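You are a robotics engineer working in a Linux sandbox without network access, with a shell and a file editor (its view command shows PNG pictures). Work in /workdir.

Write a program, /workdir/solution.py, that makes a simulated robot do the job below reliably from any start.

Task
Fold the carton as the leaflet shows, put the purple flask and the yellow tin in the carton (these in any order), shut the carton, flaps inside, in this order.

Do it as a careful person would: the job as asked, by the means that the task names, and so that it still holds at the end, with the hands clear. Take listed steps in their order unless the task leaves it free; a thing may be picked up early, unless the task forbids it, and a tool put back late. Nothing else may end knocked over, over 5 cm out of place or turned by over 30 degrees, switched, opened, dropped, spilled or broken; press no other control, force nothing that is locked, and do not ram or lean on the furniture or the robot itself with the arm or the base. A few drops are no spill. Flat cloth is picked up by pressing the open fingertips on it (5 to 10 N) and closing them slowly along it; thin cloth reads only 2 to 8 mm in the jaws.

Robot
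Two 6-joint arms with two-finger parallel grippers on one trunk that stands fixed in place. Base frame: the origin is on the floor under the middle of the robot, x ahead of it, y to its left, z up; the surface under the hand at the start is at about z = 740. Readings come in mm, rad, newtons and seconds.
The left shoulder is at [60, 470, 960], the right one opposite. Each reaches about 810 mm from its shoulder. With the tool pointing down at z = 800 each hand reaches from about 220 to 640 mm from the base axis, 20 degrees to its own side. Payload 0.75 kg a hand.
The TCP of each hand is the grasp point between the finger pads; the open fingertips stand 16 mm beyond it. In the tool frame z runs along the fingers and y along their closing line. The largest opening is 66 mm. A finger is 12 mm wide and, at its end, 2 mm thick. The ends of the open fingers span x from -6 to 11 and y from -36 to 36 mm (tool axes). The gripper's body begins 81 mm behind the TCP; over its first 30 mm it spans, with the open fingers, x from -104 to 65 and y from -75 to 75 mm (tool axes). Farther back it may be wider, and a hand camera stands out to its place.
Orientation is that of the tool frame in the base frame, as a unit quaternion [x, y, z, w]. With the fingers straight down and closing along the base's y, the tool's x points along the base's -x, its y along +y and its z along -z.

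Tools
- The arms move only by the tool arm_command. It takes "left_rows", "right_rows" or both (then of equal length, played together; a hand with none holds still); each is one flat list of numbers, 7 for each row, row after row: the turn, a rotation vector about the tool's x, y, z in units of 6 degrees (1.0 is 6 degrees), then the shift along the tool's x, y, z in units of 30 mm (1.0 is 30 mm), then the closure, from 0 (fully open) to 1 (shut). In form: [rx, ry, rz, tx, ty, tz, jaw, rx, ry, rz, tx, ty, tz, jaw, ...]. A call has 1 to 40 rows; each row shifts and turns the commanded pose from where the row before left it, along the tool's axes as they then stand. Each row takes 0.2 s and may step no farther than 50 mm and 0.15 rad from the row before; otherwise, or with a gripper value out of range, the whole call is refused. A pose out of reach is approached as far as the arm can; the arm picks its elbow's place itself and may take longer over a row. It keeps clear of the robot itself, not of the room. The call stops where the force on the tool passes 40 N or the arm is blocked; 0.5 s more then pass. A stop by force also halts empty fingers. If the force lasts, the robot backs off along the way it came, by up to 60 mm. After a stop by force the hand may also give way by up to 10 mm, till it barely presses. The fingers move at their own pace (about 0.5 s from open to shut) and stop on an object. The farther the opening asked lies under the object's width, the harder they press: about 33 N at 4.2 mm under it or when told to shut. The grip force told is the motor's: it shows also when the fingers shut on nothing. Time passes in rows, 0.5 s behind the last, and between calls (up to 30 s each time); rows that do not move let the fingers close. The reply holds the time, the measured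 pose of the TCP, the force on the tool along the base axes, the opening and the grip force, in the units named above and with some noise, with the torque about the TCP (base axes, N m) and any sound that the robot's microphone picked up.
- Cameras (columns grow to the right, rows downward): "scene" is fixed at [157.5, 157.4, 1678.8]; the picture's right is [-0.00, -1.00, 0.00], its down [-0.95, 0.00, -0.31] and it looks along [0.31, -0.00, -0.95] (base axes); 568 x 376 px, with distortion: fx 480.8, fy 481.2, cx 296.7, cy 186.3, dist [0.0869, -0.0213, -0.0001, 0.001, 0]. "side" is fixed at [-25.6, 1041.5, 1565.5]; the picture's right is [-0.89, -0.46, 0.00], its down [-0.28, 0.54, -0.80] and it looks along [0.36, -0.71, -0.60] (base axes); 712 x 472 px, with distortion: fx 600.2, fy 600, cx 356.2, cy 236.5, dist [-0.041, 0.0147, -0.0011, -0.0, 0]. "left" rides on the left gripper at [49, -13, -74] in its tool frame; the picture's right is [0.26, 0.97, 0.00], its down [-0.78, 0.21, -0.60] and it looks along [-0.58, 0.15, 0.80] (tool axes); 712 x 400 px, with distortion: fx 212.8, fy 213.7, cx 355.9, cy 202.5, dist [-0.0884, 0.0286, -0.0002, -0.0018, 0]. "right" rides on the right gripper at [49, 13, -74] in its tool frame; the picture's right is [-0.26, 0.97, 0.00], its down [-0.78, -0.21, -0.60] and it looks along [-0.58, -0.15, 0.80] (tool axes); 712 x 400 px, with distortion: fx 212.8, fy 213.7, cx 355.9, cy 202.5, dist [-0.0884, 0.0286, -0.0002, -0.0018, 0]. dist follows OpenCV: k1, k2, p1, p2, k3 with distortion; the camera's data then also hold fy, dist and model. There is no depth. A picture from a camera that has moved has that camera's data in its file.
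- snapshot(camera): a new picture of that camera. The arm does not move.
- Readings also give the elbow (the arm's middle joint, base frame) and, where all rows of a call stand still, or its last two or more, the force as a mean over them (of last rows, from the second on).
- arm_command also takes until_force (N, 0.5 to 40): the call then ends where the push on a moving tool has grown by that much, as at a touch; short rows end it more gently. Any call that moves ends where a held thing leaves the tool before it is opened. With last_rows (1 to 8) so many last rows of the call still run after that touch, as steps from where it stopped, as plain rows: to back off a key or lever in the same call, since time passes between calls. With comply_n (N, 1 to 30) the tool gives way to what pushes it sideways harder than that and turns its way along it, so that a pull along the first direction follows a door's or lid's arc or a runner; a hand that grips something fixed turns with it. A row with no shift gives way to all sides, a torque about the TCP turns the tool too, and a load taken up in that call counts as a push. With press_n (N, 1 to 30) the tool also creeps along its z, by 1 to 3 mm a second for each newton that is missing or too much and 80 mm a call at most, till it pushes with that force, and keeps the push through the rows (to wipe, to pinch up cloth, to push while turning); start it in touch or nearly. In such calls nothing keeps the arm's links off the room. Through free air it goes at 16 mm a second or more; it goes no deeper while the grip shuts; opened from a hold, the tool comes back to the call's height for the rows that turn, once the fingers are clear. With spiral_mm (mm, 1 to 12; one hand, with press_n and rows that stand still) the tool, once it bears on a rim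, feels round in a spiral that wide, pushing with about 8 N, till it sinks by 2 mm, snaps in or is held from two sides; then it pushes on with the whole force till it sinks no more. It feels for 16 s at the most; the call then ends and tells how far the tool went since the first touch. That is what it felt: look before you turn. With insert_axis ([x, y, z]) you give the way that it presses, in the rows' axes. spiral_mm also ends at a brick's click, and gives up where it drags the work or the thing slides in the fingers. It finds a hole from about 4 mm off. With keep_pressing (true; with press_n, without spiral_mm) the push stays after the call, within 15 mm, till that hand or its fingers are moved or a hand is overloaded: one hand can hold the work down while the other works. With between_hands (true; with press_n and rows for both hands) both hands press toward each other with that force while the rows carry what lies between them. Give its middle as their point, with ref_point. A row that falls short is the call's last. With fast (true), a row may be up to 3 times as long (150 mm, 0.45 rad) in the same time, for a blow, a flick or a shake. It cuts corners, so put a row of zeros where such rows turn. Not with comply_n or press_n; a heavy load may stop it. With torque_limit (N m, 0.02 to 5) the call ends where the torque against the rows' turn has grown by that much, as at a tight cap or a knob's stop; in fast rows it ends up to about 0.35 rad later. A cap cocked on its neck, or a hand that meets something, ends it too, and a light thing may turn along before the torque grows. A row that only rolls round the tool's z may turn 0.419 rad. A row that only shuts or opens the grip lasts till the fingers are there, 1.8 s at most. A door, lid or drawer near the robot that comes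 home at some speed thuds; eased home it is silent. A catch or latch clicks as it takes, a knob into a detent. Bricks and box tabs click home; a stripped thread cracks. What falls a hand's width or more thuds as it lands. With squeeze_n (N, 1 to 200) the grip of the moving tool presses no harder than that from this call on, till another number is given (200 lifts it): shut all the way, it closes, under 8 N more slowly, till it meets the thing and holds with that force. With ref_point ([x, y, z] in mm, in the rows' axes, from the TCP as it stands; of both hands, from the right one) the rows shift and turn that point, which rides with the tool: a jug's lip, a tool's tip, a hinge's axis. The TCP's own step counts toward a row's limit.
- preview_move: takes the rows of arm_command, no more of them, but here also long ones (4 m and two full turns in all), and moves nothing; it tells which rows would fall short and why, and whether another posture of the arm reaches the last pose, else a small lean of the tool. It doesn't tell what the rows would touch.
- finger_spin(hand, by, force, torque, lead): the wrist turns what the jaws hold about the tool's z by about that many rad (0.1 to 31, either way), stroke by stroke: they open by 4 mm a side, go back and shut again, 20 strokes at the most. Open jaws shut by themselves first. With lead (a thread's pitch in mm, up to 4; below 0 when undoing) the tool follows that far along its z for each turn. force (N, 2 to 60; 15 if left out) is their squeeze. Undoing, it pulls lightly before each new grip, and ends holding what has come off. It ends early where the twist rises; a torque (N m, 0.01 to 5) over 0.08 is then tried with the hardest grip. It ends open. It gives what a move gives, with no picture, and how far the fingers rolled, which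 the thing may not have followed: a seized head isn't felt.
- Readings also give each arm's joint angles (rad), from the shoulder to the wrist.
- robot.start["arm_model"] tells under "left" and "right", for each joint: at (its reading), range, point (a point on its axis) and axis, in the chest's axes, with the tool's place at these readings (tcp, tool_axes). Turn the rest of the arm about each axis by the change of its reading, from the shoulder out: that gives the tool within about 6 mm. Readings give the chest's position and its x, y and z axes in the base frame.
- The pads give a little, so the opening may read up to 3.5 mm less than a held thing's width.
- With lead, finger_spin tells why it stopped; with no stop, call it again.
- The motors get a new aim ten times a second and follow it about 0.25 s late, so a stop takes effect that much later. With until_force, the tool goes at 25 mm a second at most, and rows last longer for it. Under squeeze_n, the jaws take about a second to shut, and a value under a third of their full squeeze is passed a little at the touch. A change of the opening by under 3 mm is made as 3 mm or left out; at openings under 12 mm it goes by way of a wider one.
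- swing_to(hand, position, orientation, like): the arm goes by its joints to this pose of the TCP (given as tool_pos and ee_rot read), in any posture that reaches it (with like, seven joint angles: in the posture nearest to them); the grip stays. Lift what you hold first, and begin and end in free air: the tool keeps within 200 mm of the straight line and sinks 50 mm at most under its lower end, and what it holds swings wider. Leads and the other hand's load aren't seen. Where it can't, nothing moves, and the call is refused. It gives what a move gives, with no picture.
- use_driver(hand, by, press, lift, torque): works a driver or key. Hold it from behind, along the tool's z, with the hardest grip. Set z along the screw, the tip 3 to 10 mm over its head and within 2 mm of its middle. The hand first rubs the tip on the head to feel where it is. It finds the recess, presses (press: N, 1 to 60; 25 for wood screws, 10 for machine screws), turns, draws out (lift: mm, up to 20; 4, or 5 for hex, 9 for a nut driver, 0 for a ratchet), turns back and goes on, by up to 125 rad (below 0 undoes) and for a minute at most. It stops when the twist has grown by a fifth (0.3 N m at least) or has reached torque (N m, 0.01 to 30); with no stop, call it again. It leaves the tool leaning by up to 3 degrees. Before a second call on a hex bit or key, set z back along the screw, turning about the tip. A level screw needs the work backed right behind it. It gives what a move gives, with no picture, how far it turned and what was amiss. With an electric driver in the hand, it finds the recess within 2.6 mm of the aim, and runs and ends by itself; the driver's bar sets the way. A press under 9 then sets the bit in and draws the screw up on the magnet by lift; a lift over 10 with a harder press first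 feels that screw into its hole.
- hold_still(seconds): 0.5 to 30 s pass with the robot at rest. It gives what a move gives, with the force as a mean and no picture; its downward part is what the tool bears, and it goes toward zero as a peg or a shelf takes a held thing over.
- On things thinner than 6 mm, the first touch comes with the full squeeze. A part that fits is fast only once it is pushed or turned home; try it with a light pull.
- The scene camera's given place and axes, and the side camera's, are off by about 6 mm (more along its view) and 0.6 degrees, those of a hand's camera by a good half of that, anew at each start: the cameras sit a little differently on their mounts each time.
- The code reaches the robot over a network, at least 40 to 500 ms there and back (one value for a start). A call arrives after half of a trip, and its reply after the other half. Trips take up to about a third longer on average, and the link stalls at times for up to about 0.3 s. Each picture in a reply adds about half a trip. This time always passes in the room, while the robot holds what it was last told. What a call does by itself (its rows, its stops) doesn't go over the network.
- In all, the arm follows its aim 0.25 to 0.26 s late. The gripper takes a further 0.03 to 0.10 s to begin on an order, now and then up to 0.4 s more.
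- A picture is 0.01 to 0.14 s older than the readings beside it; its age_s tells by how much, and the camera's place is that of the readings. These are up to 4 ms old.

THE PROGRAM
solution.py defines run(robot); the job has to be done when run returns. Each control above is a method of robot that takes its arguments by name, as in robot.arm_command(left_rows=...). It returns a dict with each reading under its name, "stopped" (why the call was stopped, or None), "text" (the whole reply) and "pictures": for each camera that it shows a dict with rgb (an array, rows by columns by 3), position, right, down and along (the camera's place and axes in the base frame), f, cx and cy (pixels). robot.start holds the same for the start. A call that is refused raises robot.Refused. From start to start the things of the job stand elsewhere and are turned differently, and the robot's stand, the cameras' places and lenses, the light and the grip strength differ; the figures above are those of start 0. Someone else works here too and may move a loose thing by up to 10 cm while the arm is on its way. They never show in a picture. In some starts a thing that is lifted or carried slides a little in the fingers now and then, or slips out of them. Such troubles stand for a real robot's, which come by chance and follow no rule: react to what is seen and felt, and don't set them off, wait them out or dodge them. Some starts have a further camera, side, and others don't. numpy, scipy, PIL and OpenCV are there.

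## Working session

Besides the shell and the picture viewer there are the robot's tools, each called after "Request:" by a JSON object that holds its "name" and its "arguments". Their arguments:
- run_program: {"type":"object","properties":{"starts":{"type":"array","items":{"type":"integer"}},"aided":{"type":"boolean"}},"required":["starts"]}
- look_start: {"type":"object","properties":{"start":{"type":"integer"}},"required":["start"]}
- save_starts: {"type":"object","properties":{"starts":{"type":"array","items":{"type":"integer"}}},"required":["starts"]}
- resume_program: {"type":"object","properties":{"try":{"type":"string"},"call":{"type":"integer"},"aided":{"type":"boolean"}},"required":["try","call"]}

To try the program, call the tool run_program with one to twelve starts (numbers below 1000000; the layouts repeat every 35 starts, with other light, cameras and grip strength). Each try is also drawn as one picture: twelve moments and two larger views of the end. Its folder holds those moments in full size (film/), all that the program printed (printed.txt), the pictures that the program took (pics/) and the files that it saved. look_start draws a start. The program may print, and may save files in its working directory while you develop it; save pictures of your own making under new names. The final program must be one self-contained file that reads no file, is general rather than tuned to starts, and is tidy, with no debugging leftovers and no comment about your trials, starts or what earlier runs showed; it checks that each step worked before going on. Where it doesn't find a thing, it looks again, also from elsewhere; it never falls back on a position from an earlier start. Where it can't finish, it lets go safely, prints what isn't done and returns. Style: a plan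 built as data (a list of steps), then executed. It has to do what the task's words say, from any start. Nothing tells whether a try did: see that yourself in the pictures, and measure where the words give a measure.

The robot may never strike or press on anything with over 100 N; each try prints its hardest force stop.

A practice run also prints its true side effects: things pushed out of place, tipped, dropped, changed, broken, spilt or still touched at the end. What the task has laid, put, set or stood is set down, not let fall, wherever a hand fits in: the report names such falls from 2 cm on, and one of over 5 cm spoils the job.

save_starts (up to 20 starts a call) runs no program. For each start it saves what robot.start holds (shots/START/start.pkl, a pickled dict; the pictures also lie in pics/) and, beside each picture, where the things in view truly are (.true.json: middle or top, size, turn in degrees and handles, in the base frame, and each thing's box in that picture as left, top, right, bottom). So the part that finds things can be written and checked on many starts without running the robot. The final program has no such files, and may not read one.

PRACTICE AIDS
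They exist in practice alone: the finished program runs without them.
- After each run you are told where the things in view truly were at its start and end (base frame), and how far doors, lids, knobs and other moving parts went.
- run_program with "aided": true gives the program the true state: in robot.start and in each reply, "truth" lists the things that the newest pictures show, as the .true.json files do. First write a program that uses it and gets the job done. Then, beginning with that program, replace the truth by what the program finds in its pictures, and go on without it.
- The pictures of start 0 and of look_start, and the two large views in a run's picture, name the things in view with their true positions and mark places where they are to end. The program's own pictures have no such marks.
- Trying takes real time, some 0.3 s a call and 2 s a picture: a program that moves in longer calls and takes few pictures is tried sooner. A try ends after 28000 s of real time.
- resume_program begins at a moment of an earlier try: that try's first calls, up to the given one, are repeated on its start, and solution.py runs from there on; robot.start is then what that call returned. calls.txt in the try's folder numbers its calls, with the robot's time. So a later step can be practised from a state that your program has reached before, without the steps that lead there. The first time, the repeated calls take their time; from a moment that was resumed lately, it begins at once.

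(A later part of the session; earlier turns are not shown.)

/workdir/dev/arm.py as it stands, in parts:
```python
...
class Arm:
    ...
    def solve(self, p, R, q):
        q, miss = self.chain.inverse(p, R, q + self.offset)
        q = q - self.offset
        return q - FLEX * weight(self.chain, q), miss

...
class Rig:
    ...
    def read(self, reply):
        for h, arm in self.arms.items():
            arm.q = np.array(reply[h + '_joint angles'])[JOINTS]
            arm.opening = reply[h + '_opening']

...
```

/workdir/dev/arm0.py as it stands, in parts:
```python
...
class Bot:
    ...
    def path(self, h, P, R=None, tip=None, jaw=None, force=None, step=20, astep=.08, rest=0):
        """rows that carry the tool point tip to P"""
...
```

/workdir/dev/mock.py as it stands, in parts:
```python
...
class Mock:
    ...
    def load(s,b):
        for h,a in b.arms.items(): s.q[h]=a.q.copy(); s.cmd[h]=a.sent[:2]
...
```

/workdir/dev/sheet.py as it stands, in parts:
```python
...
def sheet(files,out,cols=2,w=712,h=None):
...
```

```bash
mkdir -p /workdir/src && cd /workdir/src && cat > 1_base.py <<'EOF'
"""Folds a mailer carton, puts the purple flask and the yellow tin in it and shuts it.

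Lengths are in mm, forces in N and angles in degrees, but for the joints' (rad). In the carton's own frame the
origin lies under the middle of its floor, Y points to the lid and X across, away from the robot.
"""
import math
import re
from collections import namedtuple

import cv2
import numpy as np
from scipy.optimize import least_squares
from scipy.spatial.transform import Rotation as Rot

X, Y, Z = np.eye(3)
TABLE = 740.0


class Trouble(Exception):
    """A step did not go as it should."""


# ---------------------------------------------------------------- geometry

def sin(angle):
    return np.sin(np.radians(angle))


def cos(angle):
    return np.cos(np.radians(angle))


def unit(v):
    return np.asarray(v, float) / np.linalg.norm(v)


def spun(vector):
    return cv2.Rodrigues(np.asarray(vector, float))[0]


def rot(axis, angle):
    return spun(unit(axis) * math.radians(angle))


def rotvec(R):
    return Rot.from_matrix(R).as_rotvec()


def squared_up(R):
    u, _, vt = np.linalg.svd(R)
    return u @ vt


def wrapped(angle):
    return (angle + 180) % 360 - 180


class Frame:
    """A place and heading on the table; called with points of its own, it gives them in the base frame."""

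    def __init__(self, x, y, yaw=0.0):
        self.x, self.y, self.yaw = x, y, wrapped(yaw)
        self.origin, self.R = np.array([x, y, TABLE]), rot(Z, yaw)

    def __call__(self, *P):
        return self.origin + np.array(P[0] if len(P) == 1 else P, float) @ self.R.T

    def local(self, P):
        return (P - self.origin) @ self.R

    def moved(self, dx, dy, dyaw=0.0):
        return Frame(self.x + dx, self.y + dy, self.yaw + dyaw)

    def toward(self, other, share):
        return self.moved(*share * np.array([other.x - self.x, other.y - self.y, wrapped(other.yaw - self.yaw)]))

    def off(self, other):
        return math.hypot(other.x - self.x, other.y - self.y), abs(wrapped(other.yaw - self.yaw))
EOF
cat > 2_things.py <<'EOF'


# ---------------------------------------------------------------- the things' shapes

THICK = 2.8
HALF = THICK / 2

# An upright prism, hinged on its parent at a crease through point, from which it extends along way.
Part = namedtuple('Part', 'outline parent point way low high', defaults=(None, None, None, 0.0, THICK))


def mirrored(*half):
    return list(half) + [(-x, y) for x, y in reversed(half)]


def blank():
    parts = {
        'base': Part(mirrored((81.5, -74), (81.5, 74))),
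        'front': Part(mirrored((81.5, -112), (81.5, -74)), 'base', -74 * Y, -Y),
        'top': Part(mirrored((79, -119), (79, -112)), 'front', -112 * Y, -Y),
        'inner': Part(mirrored((28, -154), (29, -157.5), (61, -157.5), (62, -154), (76, -154), (78.5, -119)),
                      'top', -119 * Y, -Y),
        'back': Part(mirrored((81.5, 74), (81.5, 112)), 'base', 74 * Y, Y),
        'lid': Part(mirrored((77, 112), (77, 250)), 'back', 112 * Y, Y),
        'flap': Part(mirrored((73, 250), (61, 280)), 'lid', 250 * Y, Y),
    }
    for s, where in ((1, 'far'), (-1, 'near')):
        def flipped(*points):
            return [(s * x, y) for x, y in points]
        side = where + ' side'
        parts[side] = Part(flipped((81.5, -71), (119.5, -71), (119.5, 71), (81.5, 71)), 'base', 81.5 * s * X, s * X)
        parts[where + ' front ear'] = Part(
            flipped((84.5, -118.5), (107.5, -118.5), (118, -99), (118, -71), (84.5, -71)), side, -71 * Y, -Y)
        parts[where + ' back ear'] = Part(
            flipped((84.5, 117), (107.5, 117), (118, 98), (118, 71), (84.5, 71)), side, 71 * Y, Y)
        parts[where + ' wing'] = Part(
            flipped((77, 119), (85, 122.5), (92, 129), (99, 139), (106.5, 153), (106.5, 231), (77, 244)),
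            'lid', 77 * s * X, s * X)
    return parts


FLASK = {'body': Part(mirrored((18, -31), (21, -28), (21, 27), (17, 31)), high=26),
         'cap': Part(mirrored((9, 31), (9, 56)), low=6, high=20)}
TIN = {'body': Part([(26.5 * cos(a), 26.5 * sin(a)) for a in range(0, 360, 15)], high=26)}


class Thing:
    """Hinged prisms with a place on the table, their outlines kept as close-set points."""

    def __init__(self, name, parts):
        self.name, self.parts = name, parts
        self.frame, self.angles = None, dict.fromkeys(parts, 0.0)
        rows = []
        for k, part in enumerate(parts.values()):
            corners = np.array(part.outline, float)
            for a, b in zip(corners, np.roll(corners, -1, 0)):
                n = max(1, round(np.linalg.norm(b - a) / 4))
                rows += [(k, i > 0 or n == 1, *a + (b - a) * i / n, *unit(b - a), part.low, part.high) for i in range(n)]
        rows = np.array(rows)
        self.owner, self.plain = rows[:, 0].astype(int), rows[:, 1] > 0
        self.flat = np.array([rows[:, [2, 3, 6]], rows[:, [2, 3, 7]], np.c_[rows[:, 2:4] + rows[:, 4:6], rows[:, 6]]])

    def borne_by(self, *names):
        """Tells for each point whether it moves with one of these hinges."""
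        names = set(names)
        for name, part in self.parts.items():
            if part.parent in names:
                names.add(name)
        return np.array([name in names for name in self.parts])[self.owner]

    def shape(self, angles=None):
        """The points of the lower faces, of the upper faces and a step along the outline, in the thing's frame."""
        angles, placed = {**self.angles, **(angles or {})}, {}
        for name, part in self.parts.items():
            R, t = placed.get(part.parent, (np.eye(3), np.zeros(3)))
            if part.parent:
                T = spun(math.radians(angles[name]) * np.array([part.way[1], -part.way[0], 0]))
                pivot = part.point + HALF * Z
                R, t = R @ T, t + R @ (pivot - T @ pivot)
            placed[name] = R, t
        R, t = (np.array(v)[self.owner] for v in zip(*placed.values()))
        return np.einsum('nij,knj->kni', R, self.flat) + t

    def draw(self, uv, size, chosen=None):
        """The mask of the parts whose lower and upper outlines lie at these pixels."""
        mask = np.zeros(size, np.uint8)
        for k, part in enumerate(self.parts.values()):
            own = self.owner == k
            if chosen is None or chosen[own][0]:
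                for s in np.linspace(0, 1, 2 + int((part.high - part.low) / 6)):
                    outline = np.clip(uv[0, own] * (1 - s) + uv[1, own] * s, -3000, 3000)
                    cv2.fillPoly(mask, [np.round(outline * 8).astype(np.int32)], 1, shift=3)
        return mask
EOF
cat > 3_vision.py <<'EOF'


# ---------------------------------------------------------------- pictures

class Map:
    """A grid over the table; rows run along the base's x, columns along its y."""

    def __init__(self, x, y, pitch):
        self.corner, self.pitch = np.array([x[0], y[0]]), pitch
        self.x, self.y = np.meshgrid(np.arange(*x, pitch), np.arange(*y, pitch), indexing='ij')
        self.size = self.x.shape

    def points(self, height=0.0):
        return np.stack([self.x, self.y, np.full(self.size, TABLE + height)], -1)

    def cells(self, P):
        return ((P[..., :2] - self.corner) / self.pitch)[..., ::-1]


def sample(image, uv):
    uv = np.asarray(uv, np.float32)
    shape, uv = uv.shape[:-1], uv.reshape(-1, uv.shape[-2], 2)
    values = cv2.remap(image.astype(np.float32, copy=False), uv[..., 0], uv[..., 1], cv2.INTER_LINEAR)
    return values.reshape(shape + image.shape[2:])


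class View:
    """A picture with its camera (R's rows: right, down, along) and its colours, judged against the table's."""

    def __init__(self, picture, pose=None):
        self.p, self.R = pose or self.given(picture)
        self.focus = np.array([picture['f'], picture.get('fy', picture['f'])])
        self.middle = np.array([picture['cx'], picture['cy']])
        self.dist = np.array(picture.get('dist', np.zeros(5)), float)
        self.rgb = cv2.GaussianBlur(np.asarray(picture['rgb'], np.float32), (0, 0), .7) + 3
        self.size = self.rgb.shape[:2]
        logs = np.log(self.rgb)
        tones = np.dstack([logs[..., 0] - logs[..., 1], logs[..., 2] - logs[..., 1], logs[..., 1]])
        red, blue, light = np.moveaxis(tones - self.table_tone(tones), 2, 0)
        self.light = light
        self.table = (red < .12) & (abs(blue) < .35) & (light > -1.2)
        self.card = (red > .16) & (blue < -.03) & (blue > -.3 - red) & (light > -1.2)
        self.yellow = (red > .08) & (blue < -.35 - red) & (light > -1.2)
        self.purple = (red > .45) & (blue > .35)
        self.pale = ~self.table & (light > -.3)

    @staticmethod
    def given(picture):
        axes = np.array([picture['right'], picture['down'], picture['along']], float)
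        return np.array(picture['position'], float), squared_up(axes)

    def table_tone(self, tones):
        """The table and the card make two peaks in redness, a known way apart."""
        seen = sample(tones, self.project(Map((230, 570), (-130, 340), 4).points())).reshape(-1, 3)
        seen = seen[seen[:, 2] > 4.3]
        trial = np.arange(-.3, .04, .01)
        near = [np.exp(-((seen[:, :1] - trial - lead) / .04) ** 2).sum(0) for lead in (0, .32)]
        best = trial[np.argmax(np.sqrt(near[0]) + .6 * np.sqrt(near[1]))]
        table = seen[abs(seen[:, 0] - best) < .05]
        return np.median(table, 0) if len(table) > 30 else np.array([best if len(seen) > 30 else -.15, -.16, 5])

    def project(self, P, twist=None):
        p, R = (self.p, self.R) if twist is None else self.twisted(twist)
        c = (P - p) @ R.T
        xy = c[..., :2] / np.maximum(c[..., 2:], np.linalg.norm(c[..., :2], axis=-1, keepdims=True) / 3 + 1e-6)
        x, y = xy[..., 0], xy[..., 1]
        k1, k2, p1, p2, k3 = self.dist
        r2 = x * x + y * y
        s = np.minimum(r2, 4.5)
        gain = 1 + s * (k1 + s * (k2 + s * k3))
        return self.middle + self.focus * np.stack([x * gain + 2 * p1 * x * y + p2 * (r2 + 2 * x * x),
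                                                    y * gain + 2 * p2 * x * y + p1 * (r2 + 2 * y * y)], -1)

    def twisted(self, twist):
        return self.p + twist[:3], self.R @ spun(twist[3:]).T

    def matter(self, thing):
        """How much each pixel speaks for being part of the thing, from -1 to 1."""
        if thing.name == 'carton':
            return self.card.astype(np.float32) - self.table
        own, other = (self.yellow, self.purple) if thing.name == 'yellow tin' else (self.purple, self.yellow)
        return np.select([own, self.table, other | self.card, self.pale], [1, -1, -.3, .35], 0).astype(np.float32)


def search(view, thing, guess, span, turns):
    """The frame within span of the guess whose silhouette best covers the thing's colours, and how well (to 1)."""
    shape = thing.shape()[:2]
    radius = np.linalg.norm(shape[..., :2], axis=-1).max() + 20
    pitch, level = max(1.5, radius / 80), shape[..., 2].mean()
    wide = Map((guess.x - radius - span, guess.x + radius + span), (guess.y - radius - span, guess.y + radius + span), pitch)
    own = Map((guess.x - radius, guess.x + radius), (guess.y - radius, guess.y + radius), pitch)
    matter = sample(view.matter(thing), view.project(wide.points(level)))
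    found = []
    for turn in turns:
        rays = guess.moved(0, 0, turn)(shape) - view.p
        mask = thing.draw(own.cells(view.p + rays * (TABLE + level - view.p[2]) / np.minimum(rays[..., 2:], -5)), own.size)
        rim = cv2.dilate(mask, cv2.getStructuringElement(cv2.MORPH_ELLIPSE, (9, 9))) - mask
        stencil = (mask - .5 * rim).astype(np.float32)
        _, score, _, (column, row) = cv2.minMaxLoc(cv2.matchTemplate(matter, stencil / abs(stencil).sum(), cv2.TM_CCORR))
        found.append((score, guess.moved(row * pitch - span, column * pitch - span, turn)))
    score, frame = max(found, key=lambda pair: pair[0])
    return frame, score


Fit = namedtuple('Fit', 'frame angles twist information agreed denied')


def fit(view, thing, frame, angles, camera_doubt, frame_doubt, angle_doubts, ignored=(), steps=(2, 1, 1, .5)):
    """Draws the thing's silhouette onto its border with the table, by moving camera, thing and hinges.

    Each may move as far as its doubt: a matrix that makes the camera's twist, the others' standard deviations.
    """
    hinges, n = list(angle_doubts), camera_doubt.shape[1]
    used = thing.plain & ~thing.borne_by(*ignored)
    matter = view.matter(thing)
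    inside = matter > 0 if thing.name == 'carton' else ~view.table
    layers = np.dstack([inside, view.table, view.rgb]).astype(np.float32)

    def state(x):
        bent = {h: angles[h] + angle_doubts[h] * v for h, v in zip(hinges, x[n + 3:])}
        return frame.moved(*x[n:n + 3] * frame_doubt), {**angles, **bent}, camera_doubt @ x[:n]

    def pixels(x):
        place, bent, twist = state(x)
        return view.project(place(thing.shape(bent)), twist)

    x = np.zeros(n + 3 + len(hinges))
    for step in steps:
        uv = pixels(x)
        face, index, normal = silhouette(view, thing, uv, used)
        if len(index) < 8:
            return Fit(frame, angles, np.zeros(6), np.eye(len(x)), 0, 0)
        at = uv[face, index]
        miss, found = border(layers, at, normal, step)
        slopes = np.array([((pixels(x + .01 * d)[face, index] - at) * normal).sum(1) / .01 for d in np.eye(len(x))]).T
        change, noise = np.zeros(len(x)), max(1.5 * step, .7)
        for scale in (6, 3, 1.5, 1, 1):
            weight = found / (1 + ((slopes @ change - miss) / noise / scale) ** 2) / (2 * noise) ** 2
            information = slopes.T * weight @ slopes + np.eye(len(x))
            change = np.linalg.solve(information, slopes.T @ (weight * miss) - x)
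        x += change
    agreed = found & (abs(slopes @ change - miss) < 1.5)
    denied = (sample(matter, at - 4 * normal) < -.5) | (sample(matter, at + 4 * normal) > .5)
    return Fit(*state(x), information, agreed.sum(), (denied & ~agreed).sum())


def silhouette(view, thing, uv, used):
    """The outline points that border on the background: their face, their number and the way out of the thing."""
    along = uv[2] - uv[0]
    across = along[:, ::-1] * [1, -1] / (np.linalg.norm(along, axis=1, keepdims=True) + 1e-9)
    index, normal = np.tile(np.arange(len(across)), 2), np.r_[across, -across]
    face = (((uv[1] - uv[0])[index] * normal).sum(1) > 0).astype(int)
    at, mask = uv[face, index], thing.draw(uv, view.size)
    keep = used[index] & (at > 3).all(1) & (at < np.array(view.size[::-1]) - 4).all(1)
    keep &= sample(mask, at + 2.5 * normal) + sample(mask, at + 5 * normal) < .1
    return face[keep], index[keep], normal[keep]


def border(layers, at, normal, step, count=11):
    """How far along each normal the thing's colour gives way to the table's, and whether it does."""
    lag = max(1, round(2 / step))
    k = np.arange(-count - lag - 1, count + lag + 2)
    profile = sample(layers, at[:, None] + normal[:, None] * (k * step)[:, None])
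    inside, table, rgb = profile[..., 0], profile[..., 1], profile[..., 2:]

    def shifted(values, by):
        return values[:, lag + 1 + by:lag + 2 + by + 2 * count]
    gate = (shifted(inside, -lag) + shifted(inside, -lag - 1) > 1.2) & (shifted(table, lag) + shifted(table, lag + 1) > 1.2)
    rise = np.linalg.norm(shifted(rgb, 1) - shifted(rgb, -1), axis=2)
    turning = .3 + np.maximum(shifted(table, lag // 2 + 1) - shifted(table, -(lag // 2) - 1), 0)
    score = gate * rise * turning * np.exp(-.5 * np.linspace(-1, 1, 2 * count + 1) ** 2)
    best, rows = np.clip(score.argmax(1), 1, 2 * count - 1), np.arange(len(at))
    a, b, c = (rise[rows, best + d] for d in (-1, 0, 1))
    fine = np.clip(.5 * (a - c) / np.minimum(a - 2 * b + c, -1e-6), -1, 1)
    return (best - count + fine) * step, score[rows, best] > 0
EOF
cat > /workdir/dev/lib.py <<'EOF'
import sys,pickle,glob,json,time
for f in sorted(glob.glob('/workdir/src/[1-9]_*.py')): exec(compile(open(f).read(),f,'exec'))
sys.path.insert(0,'/workdir/dev')
from sheet import sheet
np.set_printoptions(suppress=True,precision=2,linewidth=200)
def shot(st):
    d=pickle.load(open(f'/workdir/shots/{st}/start.pkl','rb'));T={}
    for f in glob.glob(f'/workdir/shots/{st}/pics/*.true.json'):
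        t=json.load(open(f)); t=t if isinstance(t,list) else t['things']
        for x in t: T[x['name']]=x
    return d,T
def tf(t): return Frame(*t['centre'][:2],t['yaw'])
def overlay(view,thing,frame,angles=None,twist=None,im=None,col=(0,0,255)):
    if im is None: im=np.clip(view.rgb[...,::-1],0,255).astype(np.uint8).copy()
    for u in view.project(frame(thing.shape(angles)[1]),twist):
        if abs(u).max()<2000: cv2.circle(im,tuple(np.round(u*8).astype(int).tolist()),5,col,-1,cv2.LINE_AA,3)
    return im
def classes(v):
    im=np.zeros((*v.size,3),np.uint8)
    for m,c in((v.pale,(200,200,200)),(v.table,(0,130,0)),(v.card,(0,110,220)),(v.yellow,(0,255,255)),(v.purple,(255,0,200))): im[m]=c
    return im
EOF
cat > /workdir/tmp/t.py <<'EOF'
exec(open('/workdir/dev/lib.py').read())
ims=[]
for st in range(20):
    d,T=shot(st);t0=time.time();v=View(d['pictures']['scene']);c=Thing('carton',blank())
    f,sc=search(v,c,Frame(370,0),260,range(-180,180,4));t1=time.time()
    r=fit(v,c,f,c.angles,np.diag([6,6,10,.01,.01,.01]),[10,10,4],{});t=tf(T['carton'])
    s='%2d %.2f search %5.1f %5.1f %5.1f fit %5.1f %5.1f %5.1f  %d/%d  %.1fs %.1fs'%(st,sc,f.x-t.x,f.y-t.y,f.yaw-t.yaw,r.frame.x-t.x,r.frame.y-t.y,r.frame.yaw-t.yaw,r.agreed,r.denied,t1-t0,time.time()-t1)
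    r=fit(v,c,t,c.angles,np.diag([6,6,10,.01,.01,.01]),[.3,.3,.3],{},steps=(2,2,1,.5));v.p,v.R=v.twisted(r.twist)
    im=overlay(v,c,t)
    for n,p in(('purple flask',FLASK),('yellow tin',TIN)):
        it=Thing(n,p);f,sc=search(v,it,Frame(450,0),330,range(0,360,15) if p is FLASK else [0]);r=fit(v,it,f,it.angles,np.zeros((6,0)),[5,5,10],{},steps=(1,.5,.5))
        if n in T:
            t=tf(T[n]);e=t.local(r.frame.origin);s+=' | %.2f %5.1f %5.1f %4.0f %d/%d'%(sc,*e[:2],wrapped(r.frame.yaw-t.yaw),r.agreed,r.denied)
        overlay(v,it,r.frame,im=im,col=(255,0,0))
    print(s)
    if st in(0,6,12,14): ims+=[im,classes(v)]
sheet(ims,'/workdir/tmp/s.png',4,400)
EOF
python3 /workdir/tmp/t.py
```

```text
 0 0.75 search   4.2   2.7  -1.0 fit   8.8   2.0   0.7  219/4  0.3s 0.1s | 0.29   0.8 -13.0   -1 37/0 | 0.29 309.2 267.8  -18 10/0
 1 0.77 search   0.9   3.2  -2.0 fit   1.9   0.4  -0.1  160/0  0.3s 0.0s | 0.30  85.0 164.3   26 23/0 | 0.29 -223.4 -303.6  158 6/0
 2 0.81 search  -2.1   1.9   2.0 fit  -4.5  -1.0   0.2  140/0  0.3s 0.0s | 0.29  60.4 -378.5   58 19/0 | 0.28 -72.0 347.3   42 7/0
 3 0.96 search  -5.7   6.1  -1.0 fit  -5.8   2.5  -0.4  251/0  0.3s 0.0s | 0.28  -8.9 149.3  -35 11/0 | 0.29 216.4 -159.1 -103 6/0
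 4 0.90 search  -7.9   4.1   2.0 fit  -5.7   2.6   0.5  249/2  0.3s 0.0s | 0.29 -252.0  36.0  134 22/0 | 0.30 -296.9 -228.7  146 8/0
 5 0.95 search   2.8   6.4   0.0 fit   1.2   2.3  -0.0  246/1  0.3s 0.0s | 0.29 231.2 -172.3  -72 22/0 | 0.36   1.6  -0.5  -83 19/0
 6 0.90 search  19.8  18.1   2.0 fit  15.3  16.2  -0.2  208/0  0.3s 0.0s | 0.30 175.4  65.5   71 14/0 | 0.29 -252.1 -217.1  157 8/0
 7 0.92 search  -9.9  -2.4  -2.0 fit  -3.8  -3.5  -0.1  257/2  0.3s 0.0s | 0.29 -78.7 -36.6  101 23/0 | 0.60   0.9   0.6  -51 24/0
 8 0.93 search -11.4   3.5   0.0 fit -11.3   4.7   0.6  228/32  0.3s 0.0s | 0.29 -227.5 196.8  102 22/0 | 0.28  30.1 -100.2  -39 10/0
 9 0.95 search -15.1   1.2  -1.0 fit -10.5   0.1  -0.0  285/0  0.3s 0.0s | 0.31   2.0 -10.2    1 48/0 | 0.69  -0.7  -1.3  114 24/0
10 0.80 search  -8.4 -11.3  -2.0 fit  -4.5 -11.0  -0.6  199/0  0.3s 0.1s | 0.28 -159.8 111.7 -157 16/0 | 0.29 -39.6 144.7  119 9/0
11 0.85 search  -1.6   1.5   0.0 fit  -0.6   0.6   0.6  176/16  0.3s 0.0s | 0.62 -248.2 -157.0   65 26/19 | 0.43  -0.1   1.9  143 22/0
12 0.95 search  -1.2  -8.1   0.0 fit  -0.2  -8.6   0.3  255/23  0.3s 0.0s | 0.31 168.1 -206.7  -74 23/0 | 0.29 -59.8 -76.8 -116 8/0
13 0.84 search   7.4   2.6  -2.0 fit   5.6   4.1  -0.3  145/4  0.3s 0.0s | 0.30 -91.8 -121.6  125 23/0 | 0.71   0.6   0.6   19 24/0
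14 0.92 search   2.4 -10.1   0.0 fit   6.3  -9.3  -0.4  243/21  0.3s 0.0s | 0.29 -213.7 248.0  107 23/0 | 0.29 126.8 290.7  -10 9/0
15 0.67 search  -2.1  -1.6   0.0 fit  -2.6  -2.2  -0.6  203/0  0.3s 0.0s | 0.29 -87.4  90.0 -179 23/0 | 0.69   1.2  -1.9  -75 23/0
16 0.90 search   4.1  -0.7   2.0 fit   2.7  -1.8   0.3  204/0  0.3s 0.0s | 0.29 109.2 -108.9  -81 10/0 | 0.27 220.1 -134.1  -42 4/0
17 0.88 search   3.6  -5.0   3.0 fit   2.8  -5.1   1.3  212/10  0.3s 0.0s | 0.28 334.3 145.0  174 15/0 | 0.56   0.4   0.5   14 24/0
18 0.84 search  -2.2  -0.2  -1.0 fit  -0.6  -0.7  -0.4  156/8  0.3s 0.0s | 0.28 -207.8 -76.0  -97 15/0 | 0.74   0.9   1.1  -82 21/0
19 0.70 search -11.9  -0.4  -2.0 fit  -6.7  -1.1  -0.3  206/1  0.3s 0.0s | 0.30 -173.8 -115.1  176 23/0 | 0.29 -60.4 -401.1 -170 9/0
```

View /workdir/tmp/s.png

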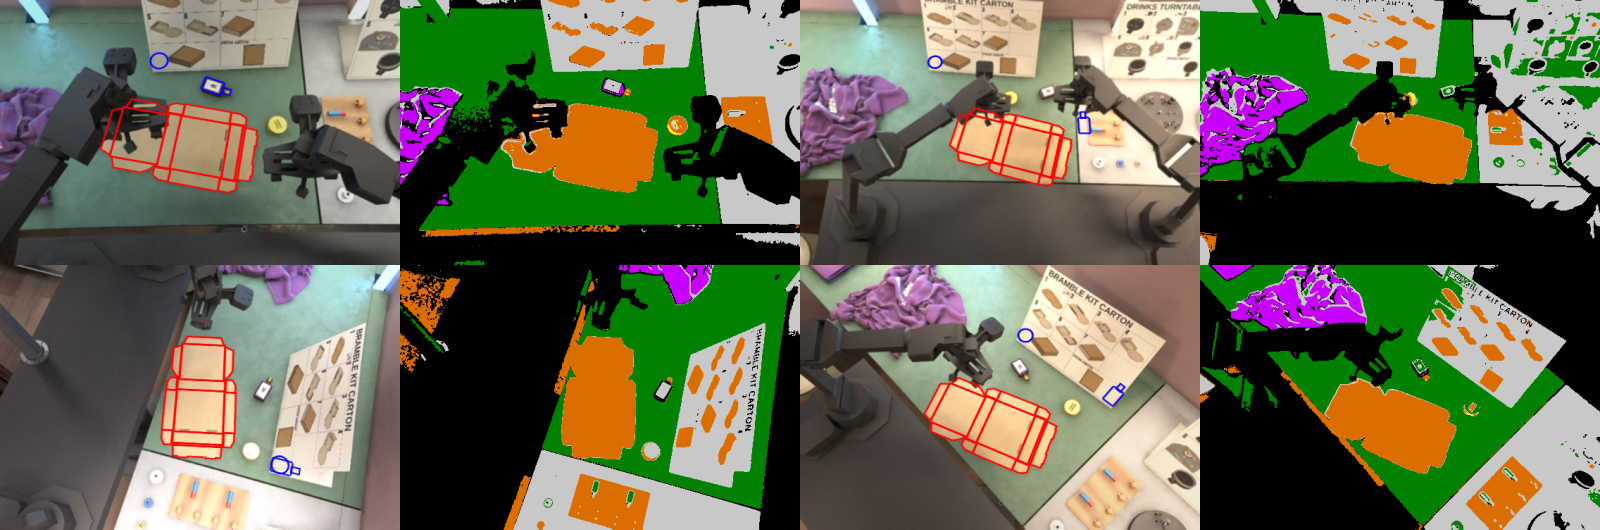

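```bash
cd /workdir; cat > /workdir/tmp/t.py <<'EOF'
exec(open('/workdir/dev/lib.py').read())
for st in range(20):
    d,T=shot(st);v=View(d['pictures']['scene']);c=Thing('carton',blank());t=tf(T['carton'])
    r=fit(v,c,t,c.angles,np.diag([6,6,10,.01,.01,.01]),[.3,.3,.3],{},steps=(2,2,1,.5));v.p,v.R=v.twisted(r.twist)
    logs=np.log(v.rgb);tones=np.dstack([logs[...,0]-logs[...,1],logs[...,2]-logs[...,1],logs[...,1]]);ref=v.table_tone(tones);tones=tones-ref
    s='%2d %s'%(st,ref)
    for n,G in(('yellow tin',[(r*cos(a),r*sin(a),26) for r in(10,16,20) for a in range(0,360,20)]),('purple flask',[(x,y,24) for x in(-19,19) for y in range(-40,16,4)])):
        if n not in T: continue
        a=sample(tones,v.project(tf(T[n])(np.array(G))))
        s+=' | '+' '.join(str(np.percentile(a[:,k],[20,50,80])) for k in range(3))
    print(s)
EOF
python3 /workdir/tmp/t.py
```

```text
 0 [-0.2  -0.18  4.81] | [0.21 0.22 0.25] [-0.56 -0.48 -0.42] [0.47 0.58 0.6 ] | [0.14 0.29 0.44] [0.09 0.21 0.3 ] [-0.72 -0.57 -0.35]
 1 [-0.15 -0.17  5.02] | [0.19 0.2  0.25] [-0.56 -0.51 -0.42] [0.15 0.43 0.47] | [0.19 0.36 0.53] [0.09 0.2  0.25] [-0.9  -0.64 -0.38]
 2 [-0.1  -0.19  5.21] | [0.1  0.11 0.13] [-0.25 -0.16 -0.13] [0.3  0.34 0.34] | [0.17 0.31 0.48] [0.1  0.17 0.24] [-0.89 -0.61 -0.3 ]
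 3 [-0.2  -0.11  5.23] | [0.2  0.2  0.22] [-0.57 -0.49 -0.42] [0.27 0.32 0.32] | [0.21 0.24 0.26] [0.06 0.11 0.16] [-0.54 -0.37 -0.23]
 4 [-0.15 -0.17  5.15] | [0.15 0.15 0.2 ] [-0.27 -0.2  -0.16] [0.16 0.38 0.4 ] | [0.29 0.32 0.35] [0.12 0.14 0.18] [-0.77 -0.66 -0.55]
 5 [-0.16 -0.2   4.96] | [0.2  0.23 0.25] [-0.65 -0.59 -0.47] [0.41 0.5  0.53] | [0.21 0.34 0.46] [0.07 0.14 0.22] [-0.87 -0.65 -0.39]
 6 [-0.09 -0.26  5.06] | [0.1  0.21 0.24] [-0.49 -0.39  0.01] [-0.56  0.27  0.49] | [0.15 0.19 0.34] [0.1  0.12 0.21] [-0.47 -0.27 -0.07]
 7 [-0.15 -0.2   5.  ] | [0.22 0.23 0.25] [-0.74 -0.69 -0.6 ] [0.34 0.44 0.46] | [0.21 0.35 0.51] [0.04 0.14 0.25] [-0.91 -0.62 -0.37]
 8 [-0.14 -0.12  5.07] | [0.17 0.17 0.21] [-0.51 -0.39 -0.34] [0.35 0.43 0.44] | [0.17 0.2  0.37] [0.12 0.14 0.29] [-0.86 -0.34 -0.12]
 9 [-0.22 -0.15  4.83] | [0.28 0.29 0.32] [-1.03 -0.85 -0.73] [0.41 0.55 0.57] | [0.28 0.29 0.32] [0.1  0.14 0.16] [-0.51 -0.22 -0.14]
10 [-0.14 -0.19  4.99] | [0.16 0.17 0.2 ] [-0.47 -0.4  -0.34] [0.41 0.52 0.53] | [0.12 0.25 0.35] [0.18 0.22 0.25] [-0.75 -0.53 -0.18]
11 [-0.15 -0.12  5.11] | [0.17 0.18 0.23] [-0.65 -0.53 -0.46] [0.29 0.4  0.41] | [0.11 0.23 0.36] [0.12 0.15 0.17] [-0.74 -0.46 -0.19]
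12 [-0.17 -0.1   5.13] | [0.17 0.17 0.17] [0.08 0.09 0.1 ] [0.42 0.42 0.42] | [0.21 0.3  0.39] [0.1  0.16 0.22] [-0.63 -0.57 -0.52]
13 [-0.15 -0.16  5.15] | [0.16 0.17 0.24] [-0.78 -0.68 -0.6 ] [0.27 0.37 0.39] | [0.12 0.15 0.34] [0.04 0.09 0.2 ] [-0.49 -0.35 -0.2 ]
14 [-0.09 -0.24  5.12] | [0.1  0.11 0.16] [-0.29 -0.21 -0.19] [0.27 0.4  0.41] | [0.15 0.21 0.38] [0.15 0.19 0.27] [-0.7  -0.44 -0.28]
15 [-0.19 -0.14  4.99] | [0.24 0.28 0.32] [-0.93 -0.79 -0.7 ] [0.37 0.42 0.51] | [0.22 0.34 0.49] [0.12 0.2  0.27] [-1.02 -0.76 -0.35]
16 [-0.15 -0.17  5.01] | [0.18 0.21 0.28] [-0.55 -0.45 -0.37] [-0.06  0.34  0.46] | [0.17 0.29 0.41] [0.05 0.14 0.21] [-0.65 -0.5  -0.29]
17 [-0.13 -0.17  4.97] | [0.19 0.21 0.23] [-0.67 -0.6  -0.53] [0.37 0.48 0.5 ] | [0.2  0.21 0.23] [0.13 0.14 0.25] [-0.63 -0.52 -0.39]
18 [-0.15 -0.17  5.  ] | [0.17 0.19 0.22] [-0.78 -0.72 -0.64] [0.38 0.5  0.52] | [0.2  0.24 0.38] [0.18 0.22 0.25] [-0.82 -0.46 -0.41]
19 [-0.18 -0.16  5.02] | [0.17 0.18 0.21] [-0.54 -0.49 -0.43] [0.37 0.5  0.51] | [0.12 0.19 0.35] [0.17 0.2  0.23] [-0.63 -0.34 -0.17]
```

```bash
cd /workdir; python3 - <<'EOF'
p='/workdir/src/3_vision.py';s=open(p).read()
a=s.index("        self.light = light");b=s.index("    @staticmethod")
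s=s[:a]+'''        self.light = light
        self.table = (red < .12) & (blue > -.3) & (blue < .4) & (light > -1.2) & (self.rgb[..., 0] < 238)
        self.card = (red > .16) & (blue < -.03) & (blue > -.3 - red) & (light > -1.2)
        self.yellow = ~self.table & (blue < -.03 - red) & ((red < .45) | (blue < -1)) & (light > -1.2)
        self.purple = (red + blue > .42) & (blue > .03) & (blue < red + .05) & (light < -.2)
        self.pale = ~self.table & ~self.card & (light > -.3)

'''+s[b:]
a=s.index("        own, other =");b=s.index("def search")
s=s[:a]+'''        if thing.name == 'yellow tin':
            votes = np.select([self.yellow, self.table | self.purple, self.card, self.pale], [1, -1, -.6, .6], -.2)
        else:
            votes = np.select([self.purple, self.table, self.yellow, self.card, self.pale], [1, -1, 0, -.6, .7], .2)
        return votes.astype(np.float32)


'''+s[b:]
s=s.replace('''        rim = cv2.dilate(mask, cv2.getStructuringElement(cv2.MORPH_ELLIPSE, (9, 9))) - mask
        stencil = (mask - .5 * rim).astype(np.float32)
        _, score, _, (column, row) = cv2.minMaxLoc(cv2.matchTemplate(matter, stencil / abs(stencil).sum(), cv2.TM_CCORR))
''','''        rim = grown(mask, 7) - grown(mask, 1)
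        stencil = (.6 * mask / max(mask.sum(), 1) - .4 * rim / max(rim.sum(), 1)).astype(np.float32)
        _, score, _, (column, row) = cv2.minMaxLoc(cv2.matchTemplate(matter, stencil, cv2.TM_CCORR))
''')
s=s.replace('''class View:''','''def grown(mask, cells):
    return cv2.dilate(mask.astype(np.uint8), cv2.getStructuringElement(cv2.MORPH_ELLIPSE, (2 * cells + 1,) * 2))


class View:''')
open(p,'w').write(s)
EOF
cat > /workdir/tmp/t.py <<'EOF'
exec(open('/workdir/dev/lib.py').read())
ims=[]
for st in range(20):
    d,T=shot(st);t0=time.time();v=View(d['pictures']['scene']);c=Thing('carton',blank())
    f,sc=search(v,c,Frame(370,0),260,range(-180,180,4));t1=time.time()
    r=fit(v,c,f,c.angles,np.diag([6,6,10,.01,.01,.01]),[10,10,4],{});t=tf(T['carton'])
    s='%2d %.2f fit %5.1f %5.1f %5.1f  %d/%d'%(st,sc,r.frame.x-t.x,r.frame.y-t.y,r.frame.yaw-t.yaw,r.agreed,r.denied)
    r=fit(v,c,t,c.angles,np.diag([6,6,10,.01,.01,.01]),[.3,.3,.3],{},steps=(2,2,1,.5));v.p,v.R=v.twisted(r.twist)
    im=overlay(v,c,t)
    for n,p in(('purple flask',FLASK),('yellow tin',TIN)):
        it=Thing(n,p);f,sc=search(v,it,Frame(450,0),330,range(0,360,15) if p is FLASK else [0]);r=fit(v,it,f,it.angles,np.zeros((6,0)),[5,5,10],{},steps=(1,.5,.5))
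        if n in T:
            t=tf(T[n]);e=t.local(r.frame.origin);s+=' | %.2f %5.1f %5.1f %4.0f %d/%d'%(sc,*e[:2],wrapped(r.frame.yaw-t.yaw)*(p is FLASK),r.agreed,r.denied)
        overlay(v,it,r.frame,im=im,col=(255,0,0))
    print(s)
ims=[]
for st in [4,19,12,7]:
    L=pickle.load(open(f'/workdir/runs/006_start{st}/log.pkl','rb'))
    for e in [e for e in L if e['kind']=='pic' and e['cam'] in('left','right')][3::22]:
        v=View(e['pic']);ims+=[overlay(v,c,Frame(0,0)),classes(v)]
sheet(ims,'/workdir/tmp/s.png',4,400)
EOF
python3 /workdir/tmp/t.py
```

```text
 0 0.78 fit   8.8   2.0   0.7  219/4 | 0.70   0.8 -13.0   -1 37/1 | 0.97   2.3   0.4   -0 23/0
 1 0.70 fit   1.9   0.4  -0.1  160/0 | 0.70   0.5 -12.2   -1 42/0 | 0.68   0.2  -0.3    0 11/1
 2 0.69 fit  -4.5  -1.0   0.2  140/0 | 0.69   0.1 -13.6    1 39/0 | 0.84   0.4  -0.6    0 21/0
 3 0.89 fit  -5.8   2.5  -0.4  251/0 | 0.67  -0.8 -11.7    0 49/0 | 0.95   1.5  -0.1   -0 24/0
 4 0.89 fit  -5.7   2.6   0.5  249/2 | 0.74  -1.1 -10.0   -1 45/0 | 0.62   1.7   0.8    0 18/2
 5 0.90 fit   1.2   2.3  -0.0  246/1 | 0.70   0.1  -9.9    1 45/0 | 0.86   1.4  -0.6   -0 19/0
 6 0.83 fit  15.3  16.2  -0.2  208/0 | 0.58   0.7 -10.1    1 30/0 | 0.53  -0.4  -0.2    0 16/0
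 7 0.89 fit  -3.8  -3.5  -0.1  257/2 | 0.72  -0.0 -13.0   -1 38/1 | 0.94   0.8   0.6   -0 24/0
 8 0.81 fit -11.3   4.7   0.6  228/32 | 0.68  -1.6 -10.8   -1 37/1 | 0.94  -0.1  -0.5   -0 21/0
 9 0.96 fit -10.5   0.1  -0.0  285/0 | 0.73   2.0 -10.2    1 48/0 | 0.90  -0.8  -1.1    0 24/0
10 0.78 fit  -4.5 -11.0  -0.6  199/0 | 0.69   0.6 -11.9   -1 34/0 | 0.95  -1.6   0.3    0 22/0
11 0.75 fit  -0.6   0.6   0.6  176/16 | 0.71   0.8 -10.5   -0 36/0 | 0.91   0.3   1.4    0 22/0
12 0.84 fit   2.2  -8.4   0.3  256/23 | 0.74   1.2 -11.3   -0 47/0 | 0.66  -0.4  -0.4   -0 21/0
13 0.70 fit   5.6   4.1  -0.3  145/4 | 0.46 -202.0 428.2  124 15/17 | 0.88   0.4   0.6    0 24/0
14 0.86 fit   6.3  -9.3  -0.4  243/21 | 0.67  -0.0 -11.5    0 34/2 | 0.94   0.7   1.7   -0 24/0
15 0.71 fit  -2.6  -2.2  -0.6  203/0 | 0.73  -0.5 -14.2   -0 40/0 | 0.91   1.0  -2.1   -0 24/0
16 0.82 fit   2.9  -3.8   0.3  204/0 | 0.71  -1.3 -10.1    0 41/0 | 0.79   2.1  -0.4   -0 17/0
17 0.81 fit   2.8  -5.1   1.3  212/10 | 0.47   1.6 -14.3    3 21/1 | 0.96   0.4   0.6    0 24/0
18 0.72 fit  -0.6  -0.6  -0.4  156/9 | 0.64   1.6  -8.5    1 33/0 | 0.92   0.8   1.3   -0 21/0
19 0.73 fit  -6.7  -1.1  -0.3  206/1 | 0.74  -0.3 -10.4   -0 33/0 | 0.96  -0.0  -0.3   -0 24/0
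```

View /workdir/tmp/s.png

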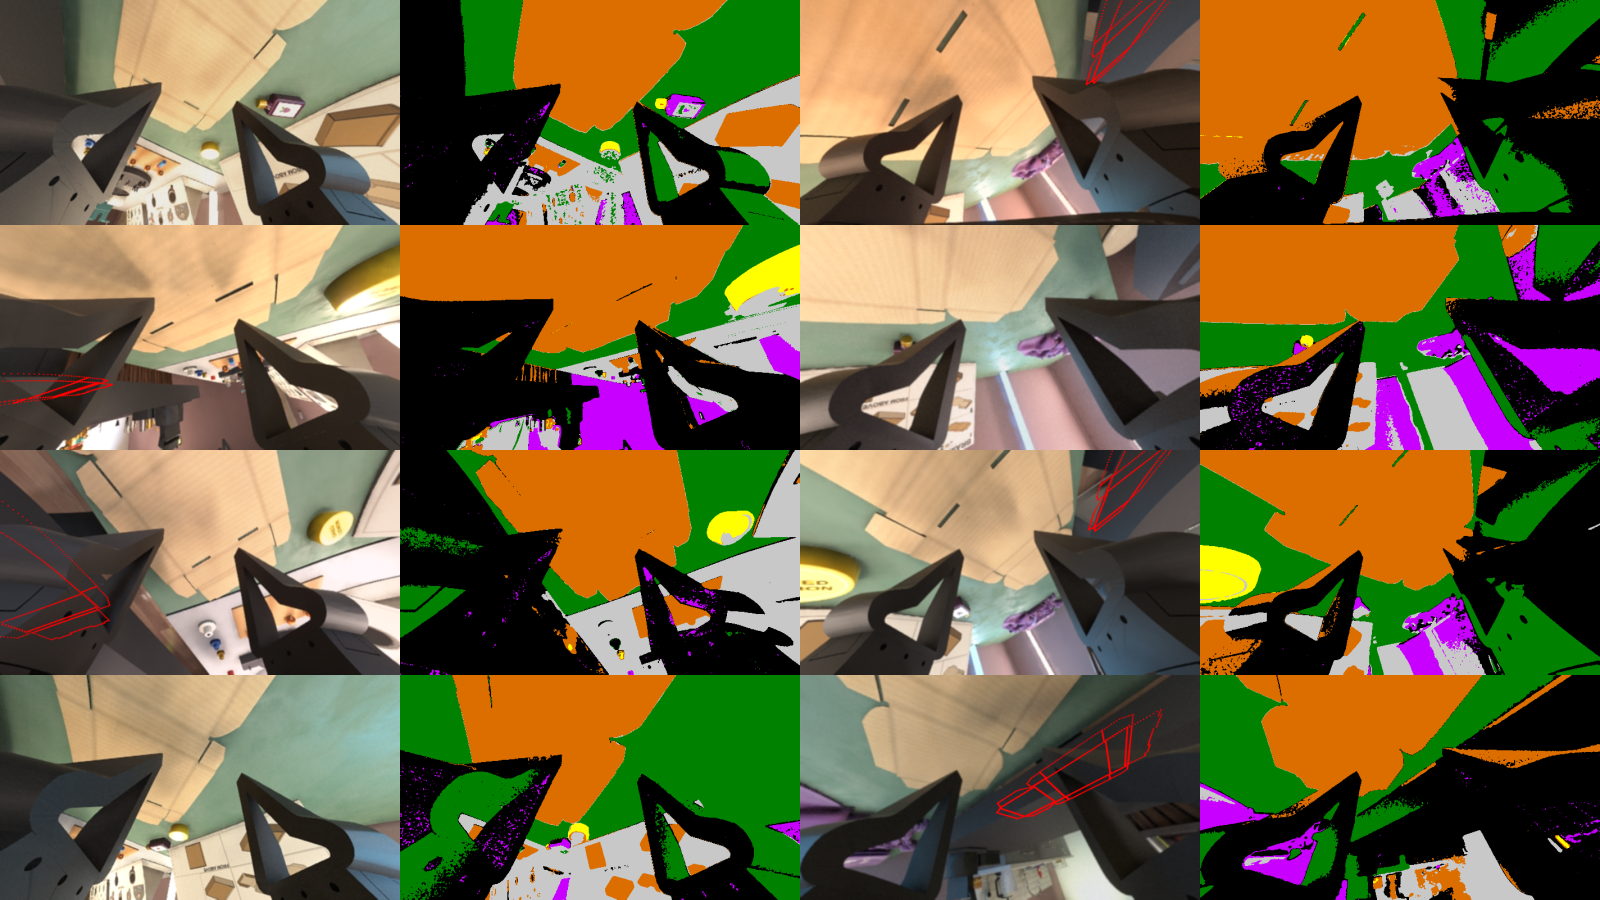

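```bash
cd /workdir; cat > /workdir/tmp/t.py <<'EOF'
exec(open('/workdir/dev/lib.py').read())
FINGER=np.array([(x,y,z) for z,xs,ys in((16,(-3,8),(0,2)),(-30,(-12,17),(0,22)),(-50,(-15,22),(-3,38)),(-75,(-25,22),(-5,45))) for x in xs for y in ys],float)
ims=[]
for st in [4,19]:
    L=pickle.load(open(f'/workdir/runs/006_start{st}/log.pkl','rb'))
    P=[e for e in L if e['kind']=='pic' and e['cam'] in('left','right')]
    for e in P[3::22]+P[5::22][:st==4]+P[24:25][:st==19]:
        v=View(e['pic']);h=e['cam'];r=e['r'];p=np.array(r[h+'_tool_pos']);R=Rot.from_quat(r[h+'_ee_rot']).as_matrix()
        im=np.clip(255*(v.rgb[...,::-1]/255)**.6,0,255).astype(np.uint8).copy()
        for s in(1,-1):
            F=(FINGER+[0,r[h+'_opening']/2,0])*[1,s,1]
            uv=v.project(p+F@R.T);cv2.polylines(im,[cv2.convexHull(uv.astype(np.int32))],True,(0,0,255),1)
            for u in uv: cv2.circle(im,tuple(u.astype(int).tolist()),2,(255,0,0),-1)
        ims.append(im)
sheet(ims,'/workdir/tmp/s.png',3,520)
EOF
python3 /workdir/tmp/t.py
```

```text
(no output)
```

View /workdir/tmp/s.png

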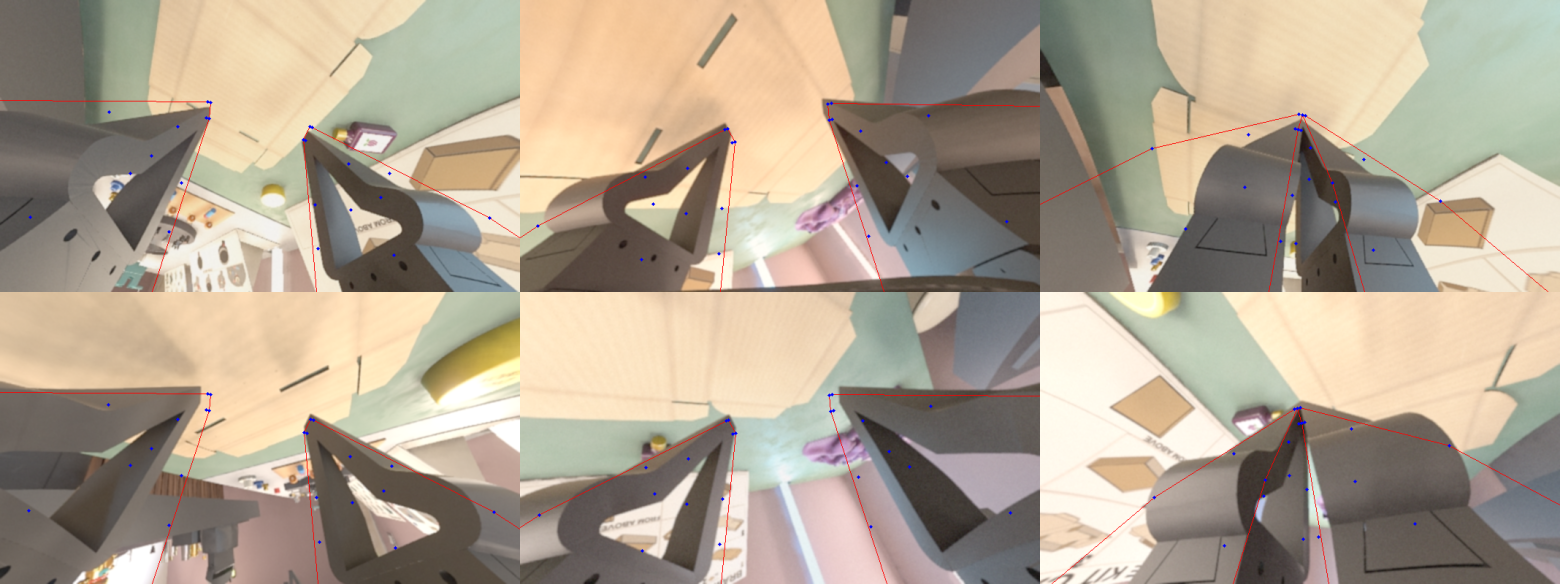

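```bash
cd /workdir; python3 - <<'EOF'
p='/workdir/src/3_vision.py';s=open(p).read()
s=s.replace('''    def __init__(self, picture, pose=None):
''','''    def __init__(self, picture, pose=None, fingers=()):
''')
s=s.replace('''        self.light = light
''','''        hidden = np.zeros(self.size, np.uint8)
        for finger in fingers:
            cv2.fillConvexPoly(hidden, cv2.convexHull(self.project(finger).astype(np.int32)), 1)
        light = self.light = np.where((grown(hidden, 12) > 0) & (light < -.35), -9, light)
''')
s=s.replace("(blue > -.3) & (blue < .4) & (light > -1.2)","(blue > -.3) & (blue < .3 + .2 * light) & (light > -1.2)")
s=s.replace("& (blue < red + .05) & (light < -.2)","& (blue < red + .05) & (abs(light + 3) < 2.8)")
s=s.replace('''[self.purple, self.table, self.yellow, self.card, self.pale], [1, -1, 0, -.6, .7], .2)''','''[self.purple, self.table, self.yellow, self.card, self.pale], [1, -1, 0, -.6, .7], .1)''')
open(p,'w').write(s)
EOF
cat > /workdir/tmp/pnp.py <<'EOF'
exec(open('/workdir/dev/lib.py').read())
FINGER=np.array([(x,y,z) for z,xs,ys in((16,(-3,8),(0,2)),(-50,(-15,22),(-3,38)),(-75,(-25,22),(-5,45))) for x in xs for y in ys],float)
c=Thing('carton',blank());out={}
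for st in [4,19,12,7]:
    L=pickle.load(open(f'/workdir/runs/006_start{st}/log.pkl','rb'));out[st]=[];s=''
    for e in [e for e in L if e['kind']=='pic' and e['cam'] in('left','right')]:
        h=e['cam'];r=e['r'];p=np.array(r[h+'_tool_pos']);R=Rot.from_quat(r[h+'_ee_rot']).as_matrix()
        t0=time.time();v=View(e['pic'],None,[p+((FINGER+[0,r[h+'_opening']/2,0])*[1,s_,1])@R.T for s_ in(1,-1)])
        t=tf([t for t in e['truth'] if t['name']=='carton'][0]).moved(8,-8,1)
        f=fit(v,c,t,c.angles,np.diag([15]*3+[.07]*3),np.zeros(3),{},steps=(6,6,4,3,2,1,1,.5,.5))
        pc,Rc=v.twisted(f.twist);D=np.diag([15]*3+[.07]*3);cov=D@np.linalg.inv(f.information)[:6,:6]@D
        out[st].append(dict(h=h,r=r,p0=v.p,R0=v.R,p=t.local(pc),R=Rc@t.R,cov=cov,t=t,agreed=f.agreed,denied=f.denied))
        s+='%d/%d '%(f.agreed,f.denied)
    print(st,s,time.time()-t0)
pickle.dump([(st,[{k:(v if k!='t' else (v.x,v.y,v.yaw)) for k,v in e.items()} for e in o]) for st,o in out.items()],open('/workdir/tmp/pnp.pkl','wb'))
EOF
python3 /workdir/tmp/pnp.py
```

```text
4 182/0 149/1 82/2 141/1 163/2 113/2 131/0 73/0 107/2 124/1 119/0 105/1 99/1 128/0 93/1 126/0 161/2 91/1 163/0 141/1 96/0 152/0 96/2 55/0 87/4 108/0 116/2 74/0 114/2 34/0 32/2 87/0 109/1 22/4 139/2 178/1 60/5 116/0 145/0 85/1 79/0 113/8 91/0 55/0  0.1091456413269043
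19 147/0 71/0 57/0 81/0 162/2 80/0 92/0 95/0 57/28 93/1 129/0 49/0 158/1 93/0 68/0 156/1 158/2 72/0 82/0 90/3 70/0 192/0 190/1 98/0 70/0 122/0 167/8 71/1 116/0 114/0 67/0 101/0 106/0 29/0 125/0 151/0 92/0 103/0 209/2 49/3 140/0 116/0 70/0 80/0  0.10373830795288086
12 144/2 117/0 60/0 103/0 146/1 108/1 115/1 35/0 99/0 101/0 98/1 54/0 100/0 177/1 124/1 152/2 126/1 99/1 111/0 116/1 82/0 65/0 109/0 144/0 114/1 148/0 127/2 55/0 128/0 104/0 71/0 134/12 149/0 73/11 97/0 105/2 60/3 106/0 146/0 60/8 94/0 166/0 70/0 87/0  0.1071920394897461
7 104/1 139/0 79/3 139/4 144/3 84/1 159/1 141/0 104/0 121/4 95/0 82/0 143/4 84/0 67/0 112/1 123/0 91/0 97/1 106/0 101/2 181/3 100/0 131/0 139/11 125/1 113/0 47/0 117/0 134/0 71/0 171/0 113/0 77/1 109/0 148/1 59/0 115/0 161/2 136/0 106/1 118/0 59/0 139/0  0.10582995414733887
```

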